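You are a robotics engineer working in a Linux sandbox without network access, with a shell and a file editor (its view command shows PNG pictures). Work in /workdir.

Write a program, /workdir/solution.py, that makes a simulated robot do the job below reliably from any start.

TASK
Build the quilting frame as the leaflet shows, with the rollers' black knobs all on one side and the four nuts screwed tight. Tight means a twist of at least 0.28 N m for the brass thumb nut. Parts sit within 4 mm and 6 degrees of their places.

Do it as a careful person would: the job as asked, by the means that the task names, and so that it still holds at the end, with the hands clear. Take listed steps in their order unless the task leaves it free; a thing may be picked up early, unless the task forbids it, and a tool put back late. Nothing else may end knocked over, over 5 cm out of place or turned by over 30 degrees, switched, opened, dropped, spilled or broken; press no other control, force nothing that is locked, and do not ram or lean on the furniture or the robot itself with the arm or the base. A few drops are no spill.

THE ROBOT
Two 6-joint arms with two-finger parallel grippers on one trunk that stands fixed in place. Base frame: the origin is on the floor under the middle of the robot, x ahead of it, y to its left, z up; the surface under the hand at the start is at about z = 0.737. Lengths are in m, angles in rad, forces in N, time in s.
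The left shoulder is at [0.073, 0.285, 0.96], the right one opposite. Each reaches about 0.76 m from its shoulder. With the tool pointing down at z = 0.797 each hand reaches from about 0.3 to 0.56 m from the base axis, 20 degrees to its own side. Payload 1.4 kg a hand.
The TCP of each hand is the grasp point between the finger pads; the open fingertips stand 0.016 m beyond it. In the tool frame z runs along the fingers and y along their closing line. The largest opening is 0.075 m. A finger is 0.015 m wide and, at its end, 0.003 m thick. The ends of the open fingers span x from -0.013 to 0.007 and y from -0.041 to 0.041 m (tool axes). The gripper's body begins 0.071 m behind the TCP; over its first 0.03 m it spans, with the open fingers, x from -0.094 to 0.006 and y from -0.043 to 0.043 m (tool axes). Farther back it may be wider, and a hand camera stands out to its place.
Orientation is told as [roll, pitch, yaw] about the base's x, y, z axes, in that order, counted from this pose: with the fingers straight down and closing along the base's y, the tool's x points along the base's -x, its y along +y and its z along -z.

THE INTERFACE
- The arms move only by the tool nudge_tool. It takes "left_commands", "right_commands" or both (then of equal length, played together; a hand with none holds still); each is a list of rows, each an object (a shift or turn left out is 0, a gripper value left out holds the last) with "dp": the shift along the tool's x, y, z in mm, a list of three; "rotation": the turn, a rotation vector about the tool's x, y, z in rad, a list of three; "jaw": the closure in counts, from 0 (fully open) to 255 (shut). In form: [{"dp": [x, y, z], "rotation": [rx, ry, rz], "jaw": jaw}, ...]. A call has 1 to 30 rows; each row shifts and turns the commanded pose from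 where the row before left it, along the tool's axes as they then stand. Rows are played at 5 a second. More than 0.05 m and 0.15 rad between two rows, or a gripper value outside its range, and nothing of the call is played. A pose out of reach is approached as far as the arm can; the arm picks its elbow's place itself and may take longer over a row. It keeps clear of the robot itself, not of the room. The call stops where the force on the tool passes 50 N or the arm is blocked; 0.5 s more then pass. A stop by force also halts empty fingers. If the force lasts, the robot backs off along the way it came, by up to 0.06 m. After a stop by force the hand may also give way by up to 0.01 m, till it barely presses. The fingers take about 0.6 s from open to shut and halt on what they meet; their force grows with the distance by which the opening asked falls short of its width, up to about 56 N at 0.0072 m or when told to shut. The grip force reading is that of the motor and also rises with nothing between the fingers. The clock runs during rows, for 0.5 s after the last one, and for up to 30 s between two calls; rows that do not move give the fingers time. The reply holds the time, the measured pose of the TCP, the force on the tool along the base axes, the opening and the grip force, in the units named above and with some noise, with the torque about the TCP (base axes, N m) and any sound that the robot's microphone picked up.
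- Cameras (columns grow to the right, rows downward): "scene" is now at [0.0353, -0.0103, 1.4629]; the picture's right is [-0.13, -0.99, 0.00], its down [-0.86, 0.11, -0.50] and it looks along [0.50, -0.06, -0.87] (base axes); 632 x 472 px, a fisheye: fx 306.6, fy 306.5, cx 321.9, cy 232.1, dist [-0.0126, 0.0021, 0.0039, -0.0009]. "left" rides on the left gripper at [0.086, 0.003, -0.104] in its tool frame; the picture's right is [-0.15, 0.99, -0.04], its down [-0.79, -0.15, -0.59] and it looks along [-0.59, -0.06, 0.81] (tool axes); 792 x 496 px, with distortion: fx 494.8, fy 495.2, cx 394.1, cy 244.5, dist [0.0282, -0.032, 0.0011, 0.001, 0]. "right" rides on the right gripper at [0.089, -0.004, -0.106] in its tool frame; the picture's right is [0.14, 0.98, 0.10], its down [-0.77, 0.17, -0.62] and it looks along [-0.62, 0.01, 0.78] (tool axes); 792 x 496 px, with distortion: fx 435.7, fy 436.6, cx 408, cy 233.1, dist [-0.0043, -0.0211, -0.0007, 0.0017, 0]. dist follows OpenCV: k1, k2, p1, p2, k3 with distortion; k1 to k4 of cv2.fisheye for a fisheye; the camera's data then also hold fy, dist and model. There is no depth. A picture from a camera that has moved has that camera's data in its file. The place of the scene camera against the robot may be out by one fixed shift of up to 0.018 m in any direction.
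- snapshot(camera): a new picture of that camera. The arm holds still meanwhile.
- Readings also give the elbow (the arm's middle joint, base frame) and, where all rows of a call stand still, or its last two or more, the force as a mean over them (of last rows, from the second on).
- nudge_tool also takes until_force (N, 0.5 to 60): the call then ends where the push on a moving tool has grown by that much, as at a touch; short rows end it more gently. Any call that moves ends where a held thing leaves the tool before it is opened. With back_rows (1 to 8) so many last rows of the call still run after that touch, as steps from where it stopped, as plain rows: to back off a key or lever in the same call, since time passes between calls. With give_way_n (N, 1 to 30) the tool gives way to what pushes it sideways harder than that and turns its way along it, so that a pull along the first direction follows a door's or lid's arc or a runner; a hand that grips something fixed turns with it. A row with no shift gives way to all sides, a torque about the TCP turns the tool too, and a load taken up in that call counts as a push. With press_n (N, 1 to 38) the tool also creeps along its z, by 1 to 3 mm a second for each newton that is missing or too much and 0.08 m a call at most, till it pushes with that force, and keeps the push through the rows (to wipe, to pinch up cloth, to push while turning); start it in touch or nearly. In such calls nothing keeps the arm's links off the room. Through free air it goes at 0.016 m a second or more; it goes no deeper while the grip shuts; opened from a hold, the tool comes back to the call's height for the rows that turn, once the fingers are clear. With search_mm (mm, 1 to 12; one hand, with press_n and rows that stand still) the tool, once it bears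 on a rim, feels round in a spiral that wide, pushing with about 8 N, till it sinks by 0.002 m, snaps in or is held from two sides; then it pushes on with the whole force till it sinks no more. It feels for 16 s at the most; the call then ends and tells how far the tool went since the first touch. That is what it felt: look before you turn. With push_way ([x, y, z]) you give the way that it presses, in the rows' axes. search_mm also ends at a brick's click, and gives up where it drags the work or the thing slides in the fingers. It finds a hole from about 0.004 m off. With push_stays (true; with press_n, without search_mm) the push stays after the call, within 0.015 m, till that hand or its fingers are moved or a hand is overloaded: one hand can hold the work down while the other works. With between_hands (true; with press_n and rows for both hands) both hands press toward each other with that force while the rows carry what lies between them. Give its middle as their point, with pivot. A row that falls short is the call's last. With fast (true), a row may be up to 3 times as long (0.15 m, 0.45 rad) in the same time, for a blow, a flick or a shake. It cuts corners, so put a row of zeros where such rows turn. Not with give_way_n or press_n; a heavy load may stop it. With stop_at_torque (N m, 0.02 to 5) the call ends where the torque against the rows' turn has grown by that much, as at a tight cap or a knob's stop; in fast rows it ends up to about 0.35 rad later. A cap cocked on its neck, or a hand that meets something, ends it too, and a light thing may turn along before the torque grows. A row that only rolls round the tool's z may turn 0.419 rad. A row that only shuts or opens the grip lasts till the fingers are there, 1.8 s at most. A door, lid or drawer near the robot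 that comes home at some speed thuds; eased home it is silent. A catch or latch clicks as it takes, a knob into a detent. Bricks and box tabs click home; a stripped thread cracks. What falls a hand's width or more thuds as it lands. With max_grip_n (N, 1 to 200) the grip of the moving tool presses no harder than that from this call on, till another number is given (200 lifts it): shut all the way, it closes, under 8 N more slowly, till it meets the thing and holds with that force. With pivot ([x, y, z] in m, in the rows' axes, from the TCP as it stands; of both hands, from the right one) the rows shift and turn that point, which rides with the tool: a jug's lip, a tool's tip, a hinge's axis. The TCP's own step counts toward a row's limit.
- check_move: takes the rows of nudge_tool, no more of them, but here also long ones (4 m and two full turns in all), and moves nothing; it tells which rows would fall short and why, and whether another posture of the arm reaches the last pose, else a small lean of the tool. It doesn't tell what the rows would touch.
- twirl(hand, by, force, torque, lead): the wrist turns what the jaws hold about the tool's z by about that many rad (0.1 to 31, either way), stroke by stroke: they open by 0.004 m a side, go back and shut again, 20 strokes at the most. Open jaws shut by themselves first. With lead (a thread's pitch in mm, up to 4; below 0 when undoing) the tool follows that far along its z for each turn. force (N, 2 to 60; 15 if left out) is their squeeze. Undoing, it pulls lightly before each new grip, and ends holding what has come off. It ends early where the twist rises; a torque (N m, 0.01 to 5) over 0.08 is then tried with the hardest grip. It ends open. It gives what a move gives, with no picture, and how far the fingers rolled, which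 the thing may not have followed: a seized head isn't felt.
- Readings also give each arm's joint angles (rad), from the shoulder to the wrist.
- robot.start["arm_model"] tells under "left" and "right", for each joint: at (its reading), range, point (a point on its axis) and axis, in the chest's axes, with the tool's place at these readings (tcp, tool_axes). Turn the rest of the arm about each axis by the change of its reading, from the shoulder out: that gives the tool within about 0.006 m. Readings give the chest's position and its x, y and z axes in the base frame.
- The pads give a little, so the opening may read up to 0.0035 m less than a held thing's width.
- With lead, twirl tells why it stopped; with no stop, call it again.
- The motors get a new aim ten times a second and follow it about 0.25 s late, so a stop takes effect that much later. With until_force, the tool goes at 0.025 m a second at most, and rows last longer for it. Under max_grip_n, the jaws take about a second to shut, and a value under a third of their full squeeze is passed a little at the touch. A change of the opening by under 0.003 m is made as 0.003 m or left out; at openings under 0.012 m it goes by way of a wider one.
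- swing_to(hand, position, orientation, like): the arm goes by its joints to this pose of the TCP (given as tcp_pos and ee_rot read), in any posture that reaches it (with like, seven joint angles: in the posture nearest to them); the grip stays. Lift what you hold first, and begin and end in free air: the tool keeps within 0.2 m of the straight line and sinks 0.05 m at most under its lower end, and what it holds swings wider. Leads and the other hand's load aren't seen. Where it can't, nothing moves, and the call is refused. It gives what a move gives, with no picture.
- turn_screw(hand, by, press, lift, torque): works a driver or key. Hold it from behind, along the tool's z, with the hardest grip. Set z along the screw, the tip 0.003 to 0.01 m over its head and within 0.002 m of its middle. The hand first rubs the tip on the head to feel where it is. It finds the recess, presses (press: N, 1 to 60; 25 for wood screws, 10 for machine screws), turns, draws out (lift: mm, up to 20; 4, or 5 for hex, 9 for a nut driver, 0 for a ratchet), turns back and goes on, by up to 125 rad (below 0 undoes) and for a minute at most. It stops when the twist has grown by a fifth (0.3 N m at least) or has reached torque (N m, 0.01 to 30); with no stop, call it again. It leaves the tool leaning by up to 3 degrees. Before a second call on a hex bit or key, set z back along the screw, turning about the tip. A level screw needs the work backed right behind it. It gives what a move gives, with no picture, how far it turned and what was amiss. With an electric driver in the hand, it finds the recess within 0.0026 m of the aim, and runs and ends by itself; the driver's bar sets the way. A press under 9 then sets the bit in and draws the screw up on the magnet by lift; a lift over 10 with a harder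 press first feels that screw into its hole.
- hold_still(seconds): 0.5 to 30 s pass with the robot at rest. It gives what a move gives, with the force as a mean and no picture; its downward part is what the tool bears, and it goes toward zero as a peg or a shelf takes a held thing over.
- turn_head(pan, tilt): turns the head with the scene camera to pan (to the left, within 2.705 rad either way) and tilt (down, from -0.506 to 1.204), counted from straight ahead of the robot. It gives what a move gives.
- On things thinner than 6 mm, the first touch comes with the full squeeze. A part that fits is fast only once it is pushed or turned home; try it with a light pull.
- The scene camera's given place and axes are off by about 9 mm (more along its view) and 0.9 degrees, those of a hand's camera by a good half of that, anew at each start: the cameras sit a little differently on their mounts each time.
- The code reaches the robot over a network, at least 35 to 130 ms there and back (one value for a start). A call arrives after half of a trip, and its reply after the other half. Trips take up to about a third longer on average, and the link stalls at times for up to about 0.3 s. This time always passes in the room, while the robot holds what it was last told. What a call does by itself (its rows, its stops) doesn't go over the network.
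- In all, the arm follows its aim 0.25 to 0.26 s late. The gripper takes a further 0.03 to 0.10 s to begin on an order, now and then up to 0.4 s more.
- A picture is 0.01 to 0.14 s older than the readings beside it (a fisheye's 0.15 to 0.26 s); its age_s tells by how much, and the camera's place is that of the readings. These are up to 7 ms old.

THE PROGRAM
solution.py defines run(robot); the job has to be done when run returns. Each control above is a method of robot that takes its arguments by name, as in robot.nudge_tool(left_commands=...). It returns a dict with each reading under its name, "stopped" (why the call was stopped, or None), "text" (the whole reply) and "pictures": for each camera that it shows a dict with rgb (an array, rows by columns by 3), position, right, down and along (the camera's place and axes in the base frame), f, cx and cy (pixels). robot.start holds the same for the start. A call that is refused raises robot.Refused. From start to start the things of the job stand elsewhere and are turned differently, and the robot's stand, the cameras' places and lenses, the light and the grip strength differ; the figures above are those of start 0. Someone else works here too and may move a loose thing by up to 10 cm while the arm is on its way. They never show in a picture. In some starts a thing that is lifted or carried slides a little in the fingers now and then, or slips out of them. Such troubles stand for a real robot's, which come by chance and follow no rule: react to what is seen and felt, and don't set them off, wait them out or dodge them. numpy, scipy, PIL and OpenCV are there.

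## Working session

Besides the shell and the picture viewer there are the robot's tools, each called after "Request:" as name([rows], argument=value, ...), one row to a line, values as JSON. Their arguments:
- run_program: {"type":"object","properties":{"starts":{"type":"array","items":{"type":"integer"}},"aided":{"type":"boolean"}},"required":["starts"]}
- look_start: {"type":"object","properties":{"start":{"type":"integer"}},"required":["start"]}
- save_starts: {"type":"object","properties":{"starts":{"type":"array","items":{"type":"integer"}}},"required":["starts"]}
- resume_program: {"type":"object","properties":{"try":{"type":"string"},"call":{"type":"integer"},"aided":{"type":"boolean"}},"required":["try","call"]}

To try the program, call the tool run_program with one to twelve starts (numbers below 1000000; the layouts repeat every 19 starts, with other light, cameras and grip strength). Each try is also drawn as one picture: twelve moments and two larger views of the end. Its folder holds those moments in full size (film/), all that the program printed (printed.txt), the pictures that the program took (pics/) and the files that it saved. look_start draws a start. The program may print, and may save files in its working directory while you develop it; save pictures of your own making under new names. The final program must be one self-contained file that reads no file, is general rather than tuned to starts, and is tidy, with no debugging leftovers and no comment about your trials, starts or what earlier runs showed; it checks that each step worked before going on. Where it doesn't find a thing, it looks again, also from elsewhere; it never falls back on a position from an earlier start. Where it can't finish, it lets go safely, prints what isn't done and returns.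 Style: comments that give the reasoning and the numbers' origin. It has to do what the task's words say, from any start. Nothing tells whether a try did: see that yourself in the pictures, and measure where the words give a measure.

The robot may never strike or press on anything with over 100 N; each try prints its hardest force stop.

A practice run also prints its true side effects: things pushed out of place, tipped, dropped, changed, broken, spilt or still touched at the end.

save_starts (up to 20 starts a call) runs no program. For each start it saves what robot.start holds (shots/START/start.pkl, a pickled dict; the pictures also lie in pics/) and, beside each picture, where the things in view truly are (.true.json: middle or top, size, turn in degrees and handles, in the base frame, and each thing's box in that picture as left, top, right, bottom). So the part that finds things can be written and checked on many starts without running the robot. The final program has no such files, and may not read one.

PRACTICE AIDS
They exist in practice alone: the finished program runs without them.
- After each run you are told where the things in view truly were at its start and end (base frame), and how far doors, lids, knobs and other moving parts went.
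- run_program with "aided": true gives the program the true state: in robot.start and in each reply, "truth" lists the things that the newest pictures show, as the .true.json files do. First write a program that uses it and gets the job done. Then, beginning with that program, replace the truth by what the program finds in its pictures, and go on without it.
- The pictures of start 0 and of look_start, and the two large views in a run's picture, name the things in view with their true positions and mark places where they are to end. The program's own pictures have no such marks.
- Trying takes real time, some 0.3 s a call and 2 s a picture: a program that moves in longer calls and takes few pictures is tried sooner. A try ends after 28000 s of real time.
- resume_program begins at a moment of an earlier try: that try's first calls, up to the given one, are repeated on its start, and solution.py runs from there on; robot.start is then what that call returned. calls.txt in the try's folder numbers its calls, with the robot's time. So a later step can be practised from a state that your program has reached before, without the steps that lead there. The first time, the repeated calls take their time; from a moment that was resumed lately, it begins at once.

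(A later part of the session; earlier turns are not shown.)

View /workdir/runs/043_start395/film.png

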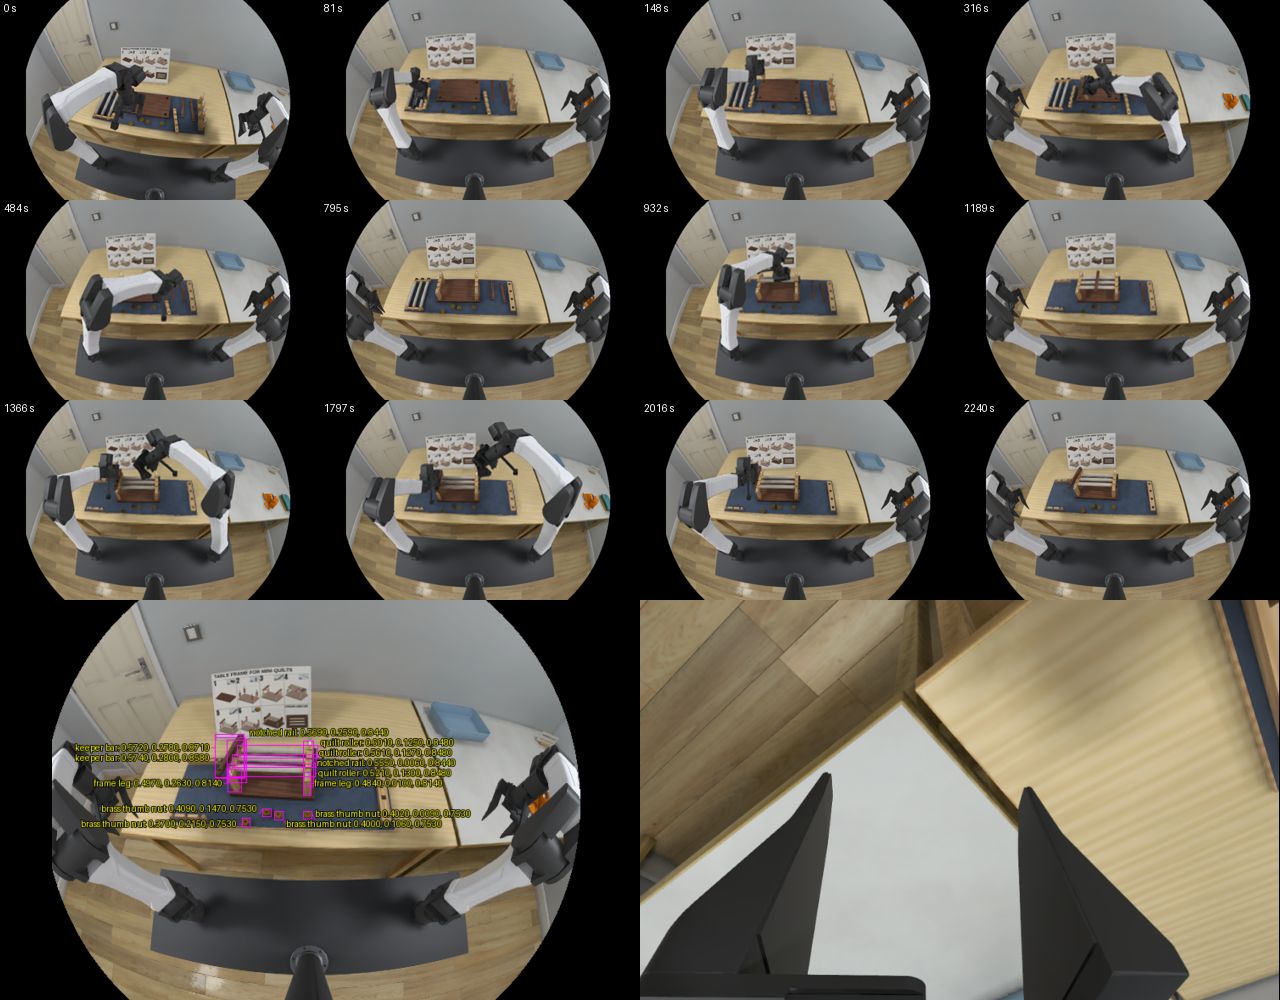

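```bash
cd /workdir && sed -n 222,345p runs/043_start395/log.txt | cut -c1-230
```

```text
  look #340 right cam 0.7mm 0.11deg s=0.9559 f=0.85 (2.6s)  leg4:0.62/27 leg5:0.61/19
      sits [-0.4  0.6 -0.1 -2.6 -3.  -0. ] 0.745381565342664
TAKE roller 6 left True 15.000000000213843 0.023037926003206703
  look #349 left cam 1.4mm 0.23deg s=0.9559 f=0.83 (0.2s) 
  look #353 left cam 0.6mm 0.10deg s=0.9558 f=0.78 (0.2s) 
   #358 nudge_tool: stopped in row 6 (left hand): the held thing left the tool; the commanded pose is now the measured one stopped in row 6 (left hand): the held thing left the tool; the commanded pose is now the measured one
Trying again, as the left arm stopped: stopped in row 6 (left hand): the held thing left the tool; the commanded pose is now the measured one.
  look #364 scene cam 1.4mm 0.08deg s=0.9559 f=0.00 (4.2s)  boa0:0.64/219 leg2:0.65/10 leg3:0.62/26 leg5:0.62/26
  look #367 left cam 0.6mm 0.19deg s=0.9558 f=0.84 (0.2s) 
         try roller [0.515, 0.38, 0.76] [0.88, 78.32, 18.86] True
         try roller [0.515, 0.38, 0.76] [0.87, 53.59, 16.19] False
TAKE roller 6 left True 15.000000000213843 0.02303557187789221
  look #372 left cam 0.4mm 0.17deg s=0.9559 f=0.82 (0.2s) 
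  look #375 left cam 0.8mm 0.20deg s=0.9558 f=0.79 (0.2s) 
   #380 nudge_tool: stopped in row 6 (left hand): the held thing left the tool; the commanded pose is now the measured one stopped in row 6 (left hand): the held thing left the tool; the commanded pose is now the measured one
Trying again, as the left arm stopped: stopped in row 6 (left hand): the held thing left the tool; the commanded pose is now the measured one.
  look #386 scene cam 0.5mm 0.03deg s=0.9558 f=0.00 (6.0s)  boa0:0.65/219 leg2:0.57/11 leg3:0.63/26 leg5:0.62/26
  look #389 left cam 0.8mm 0.06deg s=0.9558 f=0.85 (0.2s) 
         try roller [0.515, 0.38, 0.76] [0.86, 77.47, 17.75] True
         try roller [0.515, 0.38, 0.76] [0.83, 52.55, 14.78] False
TAKE roller 6 left True 15.000000000213843 0.023034591568609243
  look #394 left cam 0.5mm 0.16deg s=0.9558 f=0.82 (0.2s) 
  look #396 left cam 0.4mm 0.01deg s=0.9558 f=0.80 (0.2s) 
  look #402 left cam 0.8mm 0.06deg s=0.9557 f=0.81 (0.2s)  rol8:0.86/68 ERR[-1.   0.2  0.4] tilt 11/0.8
  look #405 left cam 0.8mm 0.33deg s=0.9557 f=0.81 (0.3s)  rol8:0.87/56 ERR[-0.4  1.4 -0.2] tilt 41/29.5
  look #407 left cam 0.2mm 0.03deg s=0.9557 f=0.83 (0.2s)  rol8:0.85/56 ERR[ 0.1  0.6 -0.2] tilt 42/30.2
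  look #409 left cam 0.2mm 0.05deg s=0.9557 f=0.83 (0.3s)  rol8:0.87/56 ERR[ 0.1  0.6 -0. ] tilt 41/29.9
      dip 13.6
      lower 4.6 1.8
      lower -3.0 -1.1
  look #413 left cam 1.5mm 0.15deg s=0.9557 f=0.83 (0.3s)  rol8:0.87/44 ERR[1.7 1.9 0.5] tilt 42/30.1
      seen -0.8
  look #417 left cam 1.8mm 0.14deg s=0.9557 f=0.87 (0.3s)  rol8:0.85/44[ 0.9  0.  -0.5][ 0. -0.  0.]
      sits [ 0.9  0.  -0.5  0.4 -0.   0. ] 0.8489908746743556
TAKE roller 7 left True 15.000000000213843 0.02303291219523663
  look #423 left cam 0.6mm 0.11deg s=0.9557 f=0.83 (0.2s) 
  look #425 left cam 0.5mm 0.09deg s=0.9557 f=0.76 (0.2s) 
  look #431 left cam 0.8mm 0.19deg s=0.9557 f=0.82 (0.1s)  rol9:0.86/66 ERR[ 0.9 -0.2 -0. ] tilt 11/0.6
   #432 nudge_tool: stopped in row 7 (left hand): the held thing left the tool; the commanded pose is now the measured one stopped in row 7 (left hand): the held thing left the tool; the commanded pose is now the measured one
Trying again, as the left arm stopped: stopped in row 7 (left hand): the held thing left the tool; the commanded pose is now the measured one.
  look #437 scene cam 0.3mm 0.03deg s=0.9557 f=0.00 (3.0s)  leg2:0.53/7 leg5:0.64/25
  look #440 left cam 0.6mm 0.28deg s=0.9556 f=0.87 (0.2s) 
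         try roller [0.515, 0.38, 0.76] [0.02, 84.61, -60.3] False
         try roller [0.515, 0.38, 0.76] [0.02, 61.06, -45.93] False
         try roller [0.516, 0.438, 0.76] [0.34, 89.17, -22.46] False
         try roller [0.516, 0.438, 0.76] [0.63, 67.73, 4.08] False
         try roller [0.511, 0.441, 0.756] [0.47, 103.84, -6.32] False
         try roller [0.511, 0.441, 0.756] [0.74, 68.66, 16.61] False
         try roller [0.511, 0.441, 0.766] [0.86, 106.34, 25.82] True
         try roller [0.511, 0.441, 0.779] [0.84, 106.35, 24.86] True
         try roller [0.511, 0.441, 0.766] [0.74, 77.02, 21.97] False
         try roller [0.526, 0.441, 0.779] [0.75, 76.19, 22.07] False
  look #442 left cam 0.2mm 0.18deg s=0.9556 f=0.87 (0.2s)  rol9:0.88/90[ 2.5  0.8 -2.4][-0.  -0.4 -0.1]
TAKE roller 7 left True 15.00023018202277 0.02303056116237415
  look #447 left cam 0.7mm 0.11deg s=0.9557 f=0.85 (0.2s) 
  look #449 left cam 0.5mm 0.05deg s=0.9556 f=0.78 (0.1s) 
  look #456 left cam 0.4mm 0.09deg s=0.9556 f=0.82 (0.1s)  rol9:0.86/63 ERR[ 0.1 -0.2  0.5] tilt 13/2.7
  look #458 left cam 0.3mm 0.30deg s=0.9556 f=0.81 (0.2s)  rol9:0.86/61 ERR[ 0.6  0.7 -1.1] tilt 28/14.9
  look #460 left cam 1.0mm 0.11deg s=0.9556 f=0.79 (0.2s)  rol9:0.87/61 ERR[ 1.1  1.  -0.2] tilt 28/14.7
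  look #463 left cam 0.1mm 0.05deg s=0.9556 f=0.79 (0.2s)  rol9:0.85/60 ERR[ 0.8  0.3 -0.9] tilt 28/15.1
      dip 13.2
      lower 4.2 4.4
      lower -3.0 -1.4
  look #467 left cam 1.5mm 0.08deg s=0.9556 f=0.78 (0.3s)  rai7:0.59/28 rol9:0.83/47 ERR[1.2 2.1 0.3] tilt 28/14.8
      seen -0.5
  look #471 left cam 0.4mm 0.09deg s=0.9555 f=0.86 (0.3s) 
      sits [-0.2 -0.1 -0.3  0.4  0.1 -0. ] 0.8641915119772848
TAKE roller 8 left True 15.000000000213843 0.02302857663949612
  look #477 left cam 0.8mm 0.25deg s=0.9556 f=0.86 (0.1s) 
  look #479 left cam 0.3mm 0.02deg s=0.9556 f=0.83 (0.2s) 
  look #485 left cam 1.0mm 0.10deg s=0.9557 f=0.83 (0.1s)  rol10:0.87/66 ERR[ 0.  -0.   0.4] tilt 12/0.6
  look #488 left cam 1.2mm 0.27deg s=0.9557 f=0.84 (0.3s)  rol10:0.83/61[0.4 0.  1. ][ 0.  -0.4  0.1] ERR[0.5 1.  1.2] tilt 11/0.2
  look #490 left cam 0.5mm 0.09deg s=0.9557 f=0.82 (0.3s)  rol10:0.86/62 ERR[0.5 0.5 0.9] tilt 11/0.4
  look #496 left cam 0.4mm 0.02deg s=0.9557 f=0.84 (0.3s)  rol10:0.86/60 ERR[0.6 1.  0.6] tilt 11/0.7
  look #499 left cam 0.5mm 0.06deg s=0.9557 f=0.84 (0.3s)  rol10:0.87/61 ERR[0.3 1.4 0.4] tilt 11/1.0
      dip 11.4
      lower 2.4 0.5
      lower -3.0 -0.6
  look #508 left cam 1.2mm 0.20deg s=0.9557 f=0.85 (0.3s)  rol10:0.86/43 ERR[0.1 1.  0.5] tilt 11/0.1
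      seen 0.1
  look #512 left cam 1.1mm 0.04deg s=0.9557 f=0.86 (0.3s) 
      sits [-0.6 -0.  -0.6 -4.4 -0.4 -0. ] 0.8501950109514742
TAKE keeper 9 right False 52.50000000004397 0.019113809535490134
  look #520 right cam 0.6mm 0.09deg s=0.9557 f=0.88 (1.6s)  rol9:0.58/28 rol10:0.61/9
         try keeper [0.558, -0.13, 0.749] [0.84, 49.28, 8.06] True
         try keeper [0.544, -0.13, 0.753] [0.01, 23.38, -18.47] True
  look #522 right cam 0.3mm 0.08deg s=0.9557 f=0.88 (1.5s)  rol8:0.47/22 rol9:0.54/12
  look #528 right cam 0.3mm 0.17deg s=0.9557 f=0.83 (0.4s)  rol9:0.56/16 kee11:0.89/22 ERR[-1.5 -0.2  0.4] tilt 0/0.2
  look #530 right cam 1.3mm 0.26deg s=0.9556 f=0.82 (2.4s)  leg4:0.53/27 rol8:0.54/19 kee11:0.85/23 ERR[-0.1 -1.  -0.4] tilt 1/0.8
      lower 8.2 9.6
      lower 0.6 -0.5
      lower -3.0 -0.1
  look #537 right cam 0.3mm 0.08deg s=0.9557 f=0.86 (2.3s)  leg4:0.47/20 rol8:0.60/21 kee11:0.87/44[ 0.4  2.2 -0.3][-0.  -0.  -0.2]
TAKE keeper 9 left True 22.500000000138336 0.019113007112203796
  look #543 left cam 1.5mm 0.49deg s=0.9558 f=0.83 (0.2s) 
         try keeper [0.661, 0.112, 0.749] [0.01, 25.0, -16.75] False
         try keeper [0.656, 0.112, 0.753] [0.0, 10.96, -7.64] False
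  look #545 left cam 0.4mm 0.04deg s=0.9558 f=0.83 (0.2s) 
   #550 nudge_tool: stopped in row 7 (left hand): the held thing left the tool; the commanded pose is now the measured one stopped in row 7 (left hand): the held thing left the tool; the commanded pose is now the measured one
Trying again, as the left arm stopped: stopped in row 7 (left hand): the held thing left the tool; the commanded pose is now the measured one.
  look #556 scene cam 0.4mm 0.01deg s=0.9558 f=0.00 (0.3s)  leg4:0.57/6 leg5:0.62/26
  look #559 left cam 0.5mm 0.26deg s=0.9558 f=0.86 (0.3s) 
         try keeper [0.545, 0.242, 0.858] [0.55, 37.38, 2.35] False
         try keeper [0.545, 0.242, 0.858] [0.56, 37.68, 2.98] False
         try keeper [0.542, -0.01, 0.858] [0.32, 50.22, -16.52] False
         try keeper [0.542, -0.01, 0.858] [0.32, 50.22, -16.52] False
         try keeper [0.522, 0.13, 0.883] [0.83, 99.13, 23.86] False
         try keeper [0.534, 0.11, 0.849] [0.72, 96.58, 13.93] False
         try keeper [0.554, 0.124, 0.871] [0.69, 98.36, 11.53] False
         try keeper [0.446, -0.071, 0.865] [0.75, 45.6, 11.88] False
         try keeper [0.456, -0.097, 0.852] [0.72, 40.32, 3.62] True
         try keeper [0.657, 0.206, 0.864] [0.64, 30.15, 1.36] False
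         try keeper [0.559, 0.099, 0.831] [0.66, 98.77, 1.89] False
         try keeper [0.52, 0.129, 0.881] [0.67, 52.52, 1.28] False
         try keeper [0.412, -0.089, 0.863] [0.71, 32.85, 5.65] False
         try keeper [0.547, 0.105, 0.763] [0.31, 7.8, -2.76] True
         try keeper [0.536, 0.111, 0.851] [0.68, 58.12, 12.0] False
         try keeper [0.657, 0.191, 0.869] [0.62, 35.12, 4.03] False
  look #562 scene cam 0.3mm 0.02deg s=0.9558 f=0.00 (0.3s)  leg4:0.48/6
  look #564 left cam 0.7mm 0.05deg s=0.9559 f=0.87 (0.2s) 
         try keeper [0.542, -0.01, 0.858] [0.12, 36.86, -17.44] False
         try keeper [0.542, -0.01, 0.858] [0.12, 36.86, -17.44] False
         try keeper [0.712, 0.064, 0.739] [0.75, 28.0, 1.78] True
         try keeper [0.709, 0.066, 0.743] [0.51, 39.0, -6.38] True
```

```bash
cd /workdir && cat src/c_arm.py
```

```text
# ------------------------------------------------------------------------------------------
# Arms
# ------------------------------------------------------------------------------------------
class Trouble(Exception):
    """A step did not work out; the caller looks again and tries anew."""


class NoWay(Trouble):
    """An arm cannot get to a pose; it has not moved."""


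JOINTS = [0, 1, 3, 4, 5, 6]  # the readings list seven angles, of which the third is fixed
# Measured on these arms, shoulder to wrist.  A joint slides only while its aim leads it, by a
# sum of four terms (rad): a fixed one and one for the way it moves, then the change of both
# per N m by which gravity's torque exceeds the usual.  Each arm learns its own as it goes.
LEADS = 1e-3 * np.array([[0, -3, 0, 0, 0, 0], [7, 26, 18, 23, 18, 17], [0, -.5, 0, -4, 0, 0], [0, 1, 1, 0, 0, 0]])
LEADS_SPREAD = 1e-3 * np.array([[2, 5, 5, 5, 3, 3], [2, 4, 4, 4, 3, 3], [0, 1, 1, 8, 8, 0], [0, 1.5, 1.5, 5, 0, 0]])
USUAL_TORQUE = np.array([0, 9, 5.4, .7, 0, 0])
STIFFNESS = np.array([80, 80, 80, 12, 12, 12])       # of the servos, N m / rad
JITTER = np.array([.45, .45, .45, 2, 2, 2]) * 1e-3   # each new aim of the tool is off by this much
BACKLASH = 2.5e-3
# Prior spread of what separates an arm's readings from the truth: its mount (shift, turn),
# the joints' zero points, their sag per N m of gravity and their backlash, the fingers' place
# on the wrist, a remainder that holds only for the present posture, and the camera's place on
# the hand (shift, turn).
ARM_ERRORS = 1e-3 * np.array([4, 4, 3, 10, 12, 8] + [12, 15, 20, 25, 25, 15] + [0, 2, 4, 10, 10, 5]
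                             + [1.2] * 6 + [1, .5, 1] + [.8, .8, .9, 2.5, 2.5, 2.5] + [4, 4, 6, 6, 6, 6])
REMAINDER, CAMERA = slice(27, 33), slice(33, 39)
USUAL_BACKLASH = np.array([2.7, 1.5, .8, 2, 2.6, 2.2]) * 1e-3


class Link:
    """The robot, with its newest readings."""

    def __init__(self, robot):
        self.robot, self.reading = robot, robot.start
        self.adrift = set()  # the arms whose commanded pose is not known

    def call(self, name, **arguments):
        try:
            reply = getattr(self.robot, name)(**arguments)
        except self.robot.Refused as refusal:
            raise Trouble(f'{name} was refused: {refusal}') from None
        if 'left_tcp_pos' in reply:
            self.reading = reply
        if reply.get('stopped') or 'out of reach' in reply['text']:
            self.adrift = {'left', 'right'}  # a stop of one arm also resets the other's aim
        return reply


class Arm:
    """Kinematics, the errors of the readings, and motion that makes up for joint friction."""

    def __init__(self, link, name, slot):
        self.link, self.name, self.slot = link, name, slot
        self.side = 1 if name == 'left' else -1
        start = link.reading
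        model = start['arm_model'][name]
        chest = pose(np.array(start['chest axes']).T, start['chest position'])
        self.zero = np.array(model['at'])[JOINTS]
        self.limits = np.array(model['range'])[JOINTS]
        self.points = apply(chest, model['point'])[JOINTS]
        self.axes = np.array([unit(chest[:3, :3] @ model['axis'][j]) for j in JOINTS])
        home = chest @ pose(np.array(model['tool_axes']).T, model['tcp'])
        self.home = pose(Rotation.from_matrix(home[:3, :3]).as_matrix(), home[:3, 3])
        self.measure_links()
        self.camera = inverse(self.home) @ Picture(start['pictures'][name]).read
        self.errors = np.zeros(len(ARM_ERRORS))
        self.q = self.zero.copy()       # joint angles as read
        self.aim = self.home.copy()     # the commanded pose, which the rows move
        self.aim_q = self.zero.copy()
        self.play = np.zeros(6)         # the side of its backlash at which each joint rests
        self.leads, self.leads_P = LEADS.ravel(), np.diag(LEADS_SPREAD.ravel() ** 2)
        self.pose = self.home.copy()    # the fingers' true pose; kept by World.refresh
        self.fingers = Body('fingers', solids=finger_shapes(self.opening))
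        self.fingers.parent, self.fingers.relative = self, np.eye(4)
        self.held, self.calibrated = None, False

    # --- kinematics
    def chain(self, q):
        """Tool pose, and each joint's point and axis."""
        R, p, points, axes = np.eye(3), np.zeros(3), [], []
        for point, axis, angle in zip(self.points, self.axes, q - self.zero):
            points.append(R @ point + p)
            axes.append(R @ axis)
            R = R @ turn(axis * angle)
            p = points[-1] - R @ point
        return pose(R, p) @ self.home, np.array(points), np.array(axes)

    def jacobian(self, q, point=(0, 0, 0)):
        """Twist of a point of the tool for each joint."""
        tool, points, axes = self.chain(q)
        return np.vstack([np.cross(axes, apply(tool, point) - points).T, axes.T])

    def measure_links(self):
        """Link lengths, from the posture with the upper arm upright and the tool hanging."""
        tool, P, A = self.chain(np.array([0, 0, 1, 1, 1, 0]) * np.pi / 2)
        self.wrist = apply(inverse(tool), [P[5, 0], P[5, 1], P[4, 2]])
        self.foot, self.shoulder = P[0, :2], (P[1, 0] - P[0, 0], P[1, 2])
        self.lengths = (P[2, 2] - P[1, 2], norm(P[3] - P[2]), P[3, 2] - P[4, 2])
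        self.crook = np.arctan2(P[3, 2] - P[2, 2], P[3, 0] - P[2, 0])
        self.signs = np.sign([A[0, 2], A[4, 0], A[5, 2]])

    def solve(self, M):
        """Joint angles that read as the pose M, in closed form: joints 2 to 4 are parallel and
        the wrist's centre lies in their plane.  None if the arm is too short."""
        upper, fore, drop = self.lengths
        centre = apply(M, self.wrist)
        out = centre[:2] - self.foot
        heading = np.arctan2(out[1], out[0])
        Q = turn(-EZ * heading) @ M[:3, :3] @ DOWN
        pitch, lean = np.arctan2(Q[0, 2], Q[2, 2]), np.arcsin(np.clip(-Q[1, 2], -1, 1))
        x = np.hypot(*out) + drop * np.sin(pitch) - self.shoulder[0]
        z = centre[2] + drop * np.cos(pitch) - self.shoulder[1]
        cosine = (x * x + z * z - upper ** 2 - fore ** 2) / (2 * upper * fore)
        if abs(cosine) >= 1:
            return None
        bend = np.arccos(cosine)
        q2 = np.arctan2(x, z) - np.arctan2(fore * np.sin(bend), upper + fore * cosine)
        q3 = bend + self.crook
        return np.array([heading * self.signs[0], q2, q3, pitch - q2 - q3 + np.pi,
                         np.pi / 2 + lean * self.signs[1], np.arctan2(Q[1, 0], Q[1, 1]) * self.signs[2]])

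    def room(self, q):
        """Least angle left to a joint's end or to an elbow too straight to steer."""
        if q is None:
            return -1.0
        return min((q - self.limits[:, 0]).min(), (self.limits[:, 1] - q).min(),
                   (q[2] - self.crook - .2) / 2)

    def joint_errors(self, q):
        """For each joint the factors of its three errors: 1, gravity's torque, backlash side."""
        tool, P, A = self.chain(q)
        middles = np.array([(P[1] + P[2]) / 2, (P[2] + P[3]) / 2, (P[3] + P[4]) / 2, P[5],
                            apply(tool, [-.03, 0, -.11])])
        weights = np.array([12, 9, 4.5, 4, 7])  # N, rough: the filter scales them
        torque = np.zeros(6)
        for j in range(1, 6):
            moment = weights[j - 1:] @ (middles[j - 1:] - P[j])
            torque[j] = moment[0] * A[j, 1] - moment[1] * A[j, 0]
        return np.array([np.ones(6), torque, -self.play])

    def true_pose(self, q):
        e = self.errors
        q = q + (self.joint_errors(q) * e[6:24].reshape(3, 6)).sum(0) - USUAL_BACKLASH * self.play
        M = turned(self.chain(q)[0], e[3:6], self.points[0])
        return nudged(shifted(M, e[:3] + M[:3, :3] @ e[24:27]), e[REMAINDER])

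    def error_jacobian(self):
        """Twist of the fingers for each of the arm's errors (the camera's own move nothing)."""
        J = self.jacobian(self.q)
        return np.hstack([lever(self.pose[:3, 3] - self.points[0]),
                          *(J * factor for factor in self.joint_errors(self.q)),
                          lever(np.zeros(3), self.pose[:3, :3])[:, :3], np.eye(6), np.zeros((6, 6))])

    def reach(self, M, margin=.04):
        """Joint readings at which the fingers truly stand at M, or None."""
        asked = M
        for _ in range(2):
            q = self.solve(asked)
            if q is None:
                return None
            asked = nudged(asked, difference(M, self.true_pose(q)))
        q = self.solve(asked)
        return q if self.room(q) > margin else None

    # --- readings
    def value(self, name):
        return np.array(self.link.reading[f'{self.name}_{name}'])

    @property
    def opening(self):
        return float(self.value('grip_width'))

    def read(self, camera=None):
        """Joint angles from all readings together: the listed angles and the tool's turn come
        in steps of 0.1 degrees, a picture's axes and the positions much finer."""
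        listed = self.value('joint angles')[JOINTS]
        if camera is None:
            R = Rotation.from_euler('xyz', self.value('ee_rot')).as_matrix() @ DOWN
            tool, fine = pose(R, self.value('tcp_pos')), 1
        else:
            tool, fine = camera @ inverse(self.camera), 4
        weights = np.array([8, 8, 8, fine, fine, fine])
        J = self.jacobian(listed) * weights[:, None]
        miss = difference(tool, self.chain(listed)[0]) * weights
        q = listed + np.linalg.solve(J.T @ J + np.eye(6), J.T @ miss)
        self.play = np.clip(self.play + (q - self.q) / BACKLASH, -1, 1)
        self.q = q

    # --- motion
    def nudge(self, rows, **options):
        reply = self.link.call('nudge_tool', **{self.name + '_commands': rows}, **options)
        self.read()
        return reply

    def anchor(self):
        """Set the commanded pose to where the tool stands."""
        self.aim, self.aim_q = self.chain(self.q)[0], self.q.copy()
        self.link.adrift.discard(self.name)
        angles = Rotation.from_matrix(self.aim[:3, :3] @ DOWN).as_euler('xyz')
        self.link.call('swing_to', hand=self.name, position=self.aim[:3, 3].tolist(),
                       orientation=angles.tolist(), like=self.value('joint angles').tolist())
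        self.read()

    def rows_to(self, aim_q):
        """Rows that bring the commanded pose to these joint angles, within a row's limits."""
        aim_q = np.clip(aim_q, self.limits[:, 0] + .01, self.limits[:, 1] - .01)
        step = difference(self.chain(aim_q)[0], self.aim)
        count = int(max(norm(step[:3]) / .04, norm(step[3:]) / .14)) + 1
        rows = []
        for q in np.linspace(self.aim_q, aim_q, count + 1)[1:]:
            M = self.chain(q)[0]
            D = inverse(self.aim) @ M
            rows.append({'dp': (D[:3, 3] / MM).tolist(), 'rotation': turn_of(D).tolist()})
            self.aim = M
        self.aim_q = aim_q
        return rows

    def command(self, aims, **options):
        """Play joint aims, then a row at rest for the wrist to finish creeping."""
        rows = [row for q in aims for row in self.rows_to(q)] + [{'dp': [0, 0, 0]}]
        for i in range(0, len(rows), 30):
            try:
                reply = self.nudge(rows[i:i + 30], **options)
            except Trouble:
                self.link.adrift.add(self.name)
                raise
            if self.name in self.link.adrift:
                raise Trouble(f'the {self.name} arm stopped: {reply["stopped"] or "out of reach"}')

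    def lead_terms(self, q, way):
        """The matrix that turns self.leads into each joint's lead."""
        load = self.joint_errors(q)[1] - USUAL_TORQUE
        return np.hstack([np.diag(factor) for factor in (np.ones(6), way, load, way * load)])

    def jitter(self):
        """The joints' share of the aim's jitter; ten times the usual with a nearly straight elbow."""
        return np.linalg.inv(self.jacobian(self.q)) * JITTER

    def follow(self, path, force=None):
        """Go through joint readings, each joint's aim leading it enough to overcome friction.
        force: given when the tool is in touch, what it is to exert (base axes)."""
        if self.name in self.link.adrift:
            self.anchor()
        start, way, aims = self.q.copy(), np.zeros(6), []
        turning_point = start.copy()
        for q in path:
            moves = abs(q - turning_point) > 1e-3
            way = np.where(moves, np.sign(q - turning_point), way)
            turning_point = np.where(moves, q, turning_point)
            push = 0 if force is None else self.jacobian(q)[:3].T @ force / STIFFNESS
            aims.append(q + self.lead_terms(q, way) @ self.leads + push)
        self.command(aims)
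        lately = way * (path[-1] - (path[-4] if len(path) > 3 else start))
        self.play = np.where(lately > .012, way, self.play)
        self.leads_P[:6, :6] += np.diag(LEADS_SPREAD[0] ** 2) * np.clip(abs(self.q - start).max() / 2, .01, .25)
        if force is None:
            self.learn(way, lately > (len(path) > 1) * 3 * norm(self.jitter(), axis=1))

    def learn(self, way, slid):
        """A joint that slid right to its stop shows the lead that it needs."""
        H, jitter = self.lead_terms(self.q, way)[slid], self.jitter()[slid]
        surprise = (self.aim_q - self.q)[slid] - H @ self.leads
        S = H @ self.leads_P @ H.T + jitter @ jitter.T + np.eye(len(H)) * 1.5e-3 ** 2
        if slid.any():
            outlier = max(1, surprise @ np.linalg.solve(S, surprise) / (4 * len(H)))
            gain = self.leads_P @ H.T @ np.linalg.inv(S * outlier)
            self.leads, self.leads_P = self.leads + gain @ surprise, self.leads_P - gain @ H @ self.leads_P

    def line(self, goal, step=.012, start=None):
        """Joint readings along the straight way to a true pose; None where out of reach."""
        start = self.true_pose(self.q) if start is None else start
        twist = difference(goal, start)
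        count = int(max(norm(twist[:3]), .2 * norm(twist[3:])) / step) + 1
        path = [self.reach(nudged(start, twist * (i + 1) / count), .015) for i in range(count)]
        return None if any(q is None for q in path) else path

    def move(self, goal, step=.012, force=None):
        path = self.line(goal, step)
        if path is None:
            raise Trouble(f'the {self.name} arm does not reach {goal[:3, 3].round(3)}')
        self.follow(path, force)

    def settle(self, goal, point, within, tries, slant=EZ):
        """Correct until a point of the tool lies within so many mm and mrad of the goal, and
        return the miss.  Every joint that moves errs a little, so only those worth it are moved.
        slant: the direction, with z = 1, along which a miss counts as one of height."""
        allowed, offset = np.array(within) * 1e-3, pose(p=point)
        measure = (np.eye(6) - np.outer(np.r_[slant - EZ, 0, 0, 0], np.eye(6)[2])) / allowed[:, None]
        draws = np.random.default_rng(0).normal(size=(2, 100, 6))
        for attempt in range(tries + 1):
            miss = measure @ difference(goal @ offset, self.true_pose(self.q) @ offset)
            if abs(miss).max() < 1 + attempt / tries / 2 or attempt == tries:
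                break
            J, jitter = measure @ self.jacobian(self.q, point), self.jitter()
            errors, band = draws[0] @ jitter.T + draws[1] * LEADS_SPREAD[0] / 3, self.leads[6:12]
            options = []
            for chosen in list(itertools.product((0, 1), repeat=6))[1:]:
                A = J * chosen
                step = np.linalg.solve(A.T @ A + np.eye(6) / .06 ** 2, A.T @ miss)
                slack = USUAL_BACKLASH * (np.sign(step) - self.play) * chosen
                lead = step + slack + np.sign(step) * band + errors
                moved = lead - lead.clip(-band - abs(slack), band + abs(slack))
                options.append((((miss - moved @ J.T) ** 2).mean(), [self.q + step + slack]))
            # Near full stretch the jitter does no harm to joints that all slide along with it:
            # fold the arm by a millimetre or two, and come out again.
            fold = 3 * jitter @ unit(jitter[2]) * [0, 1, 1, 1, 0, 0]
            end = self.q + step + USUAL_BACKLASH * (np.sign(np.where(fold, -fold, step)) - self.play)
            options.append((1.5 * ((errors @ J.T) ** 2).mean(), [end + fold, end]))
            self.follow(min(options, key=by_cost)[1])
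        return miss * allowed

    def jaws(self, opening, force=200):
        counts = int(np.clip(round(255 * (1 - opening / .075)), 0, 255))
        self.nudge([{'jaw': counts}], max_grip_n=force)
```

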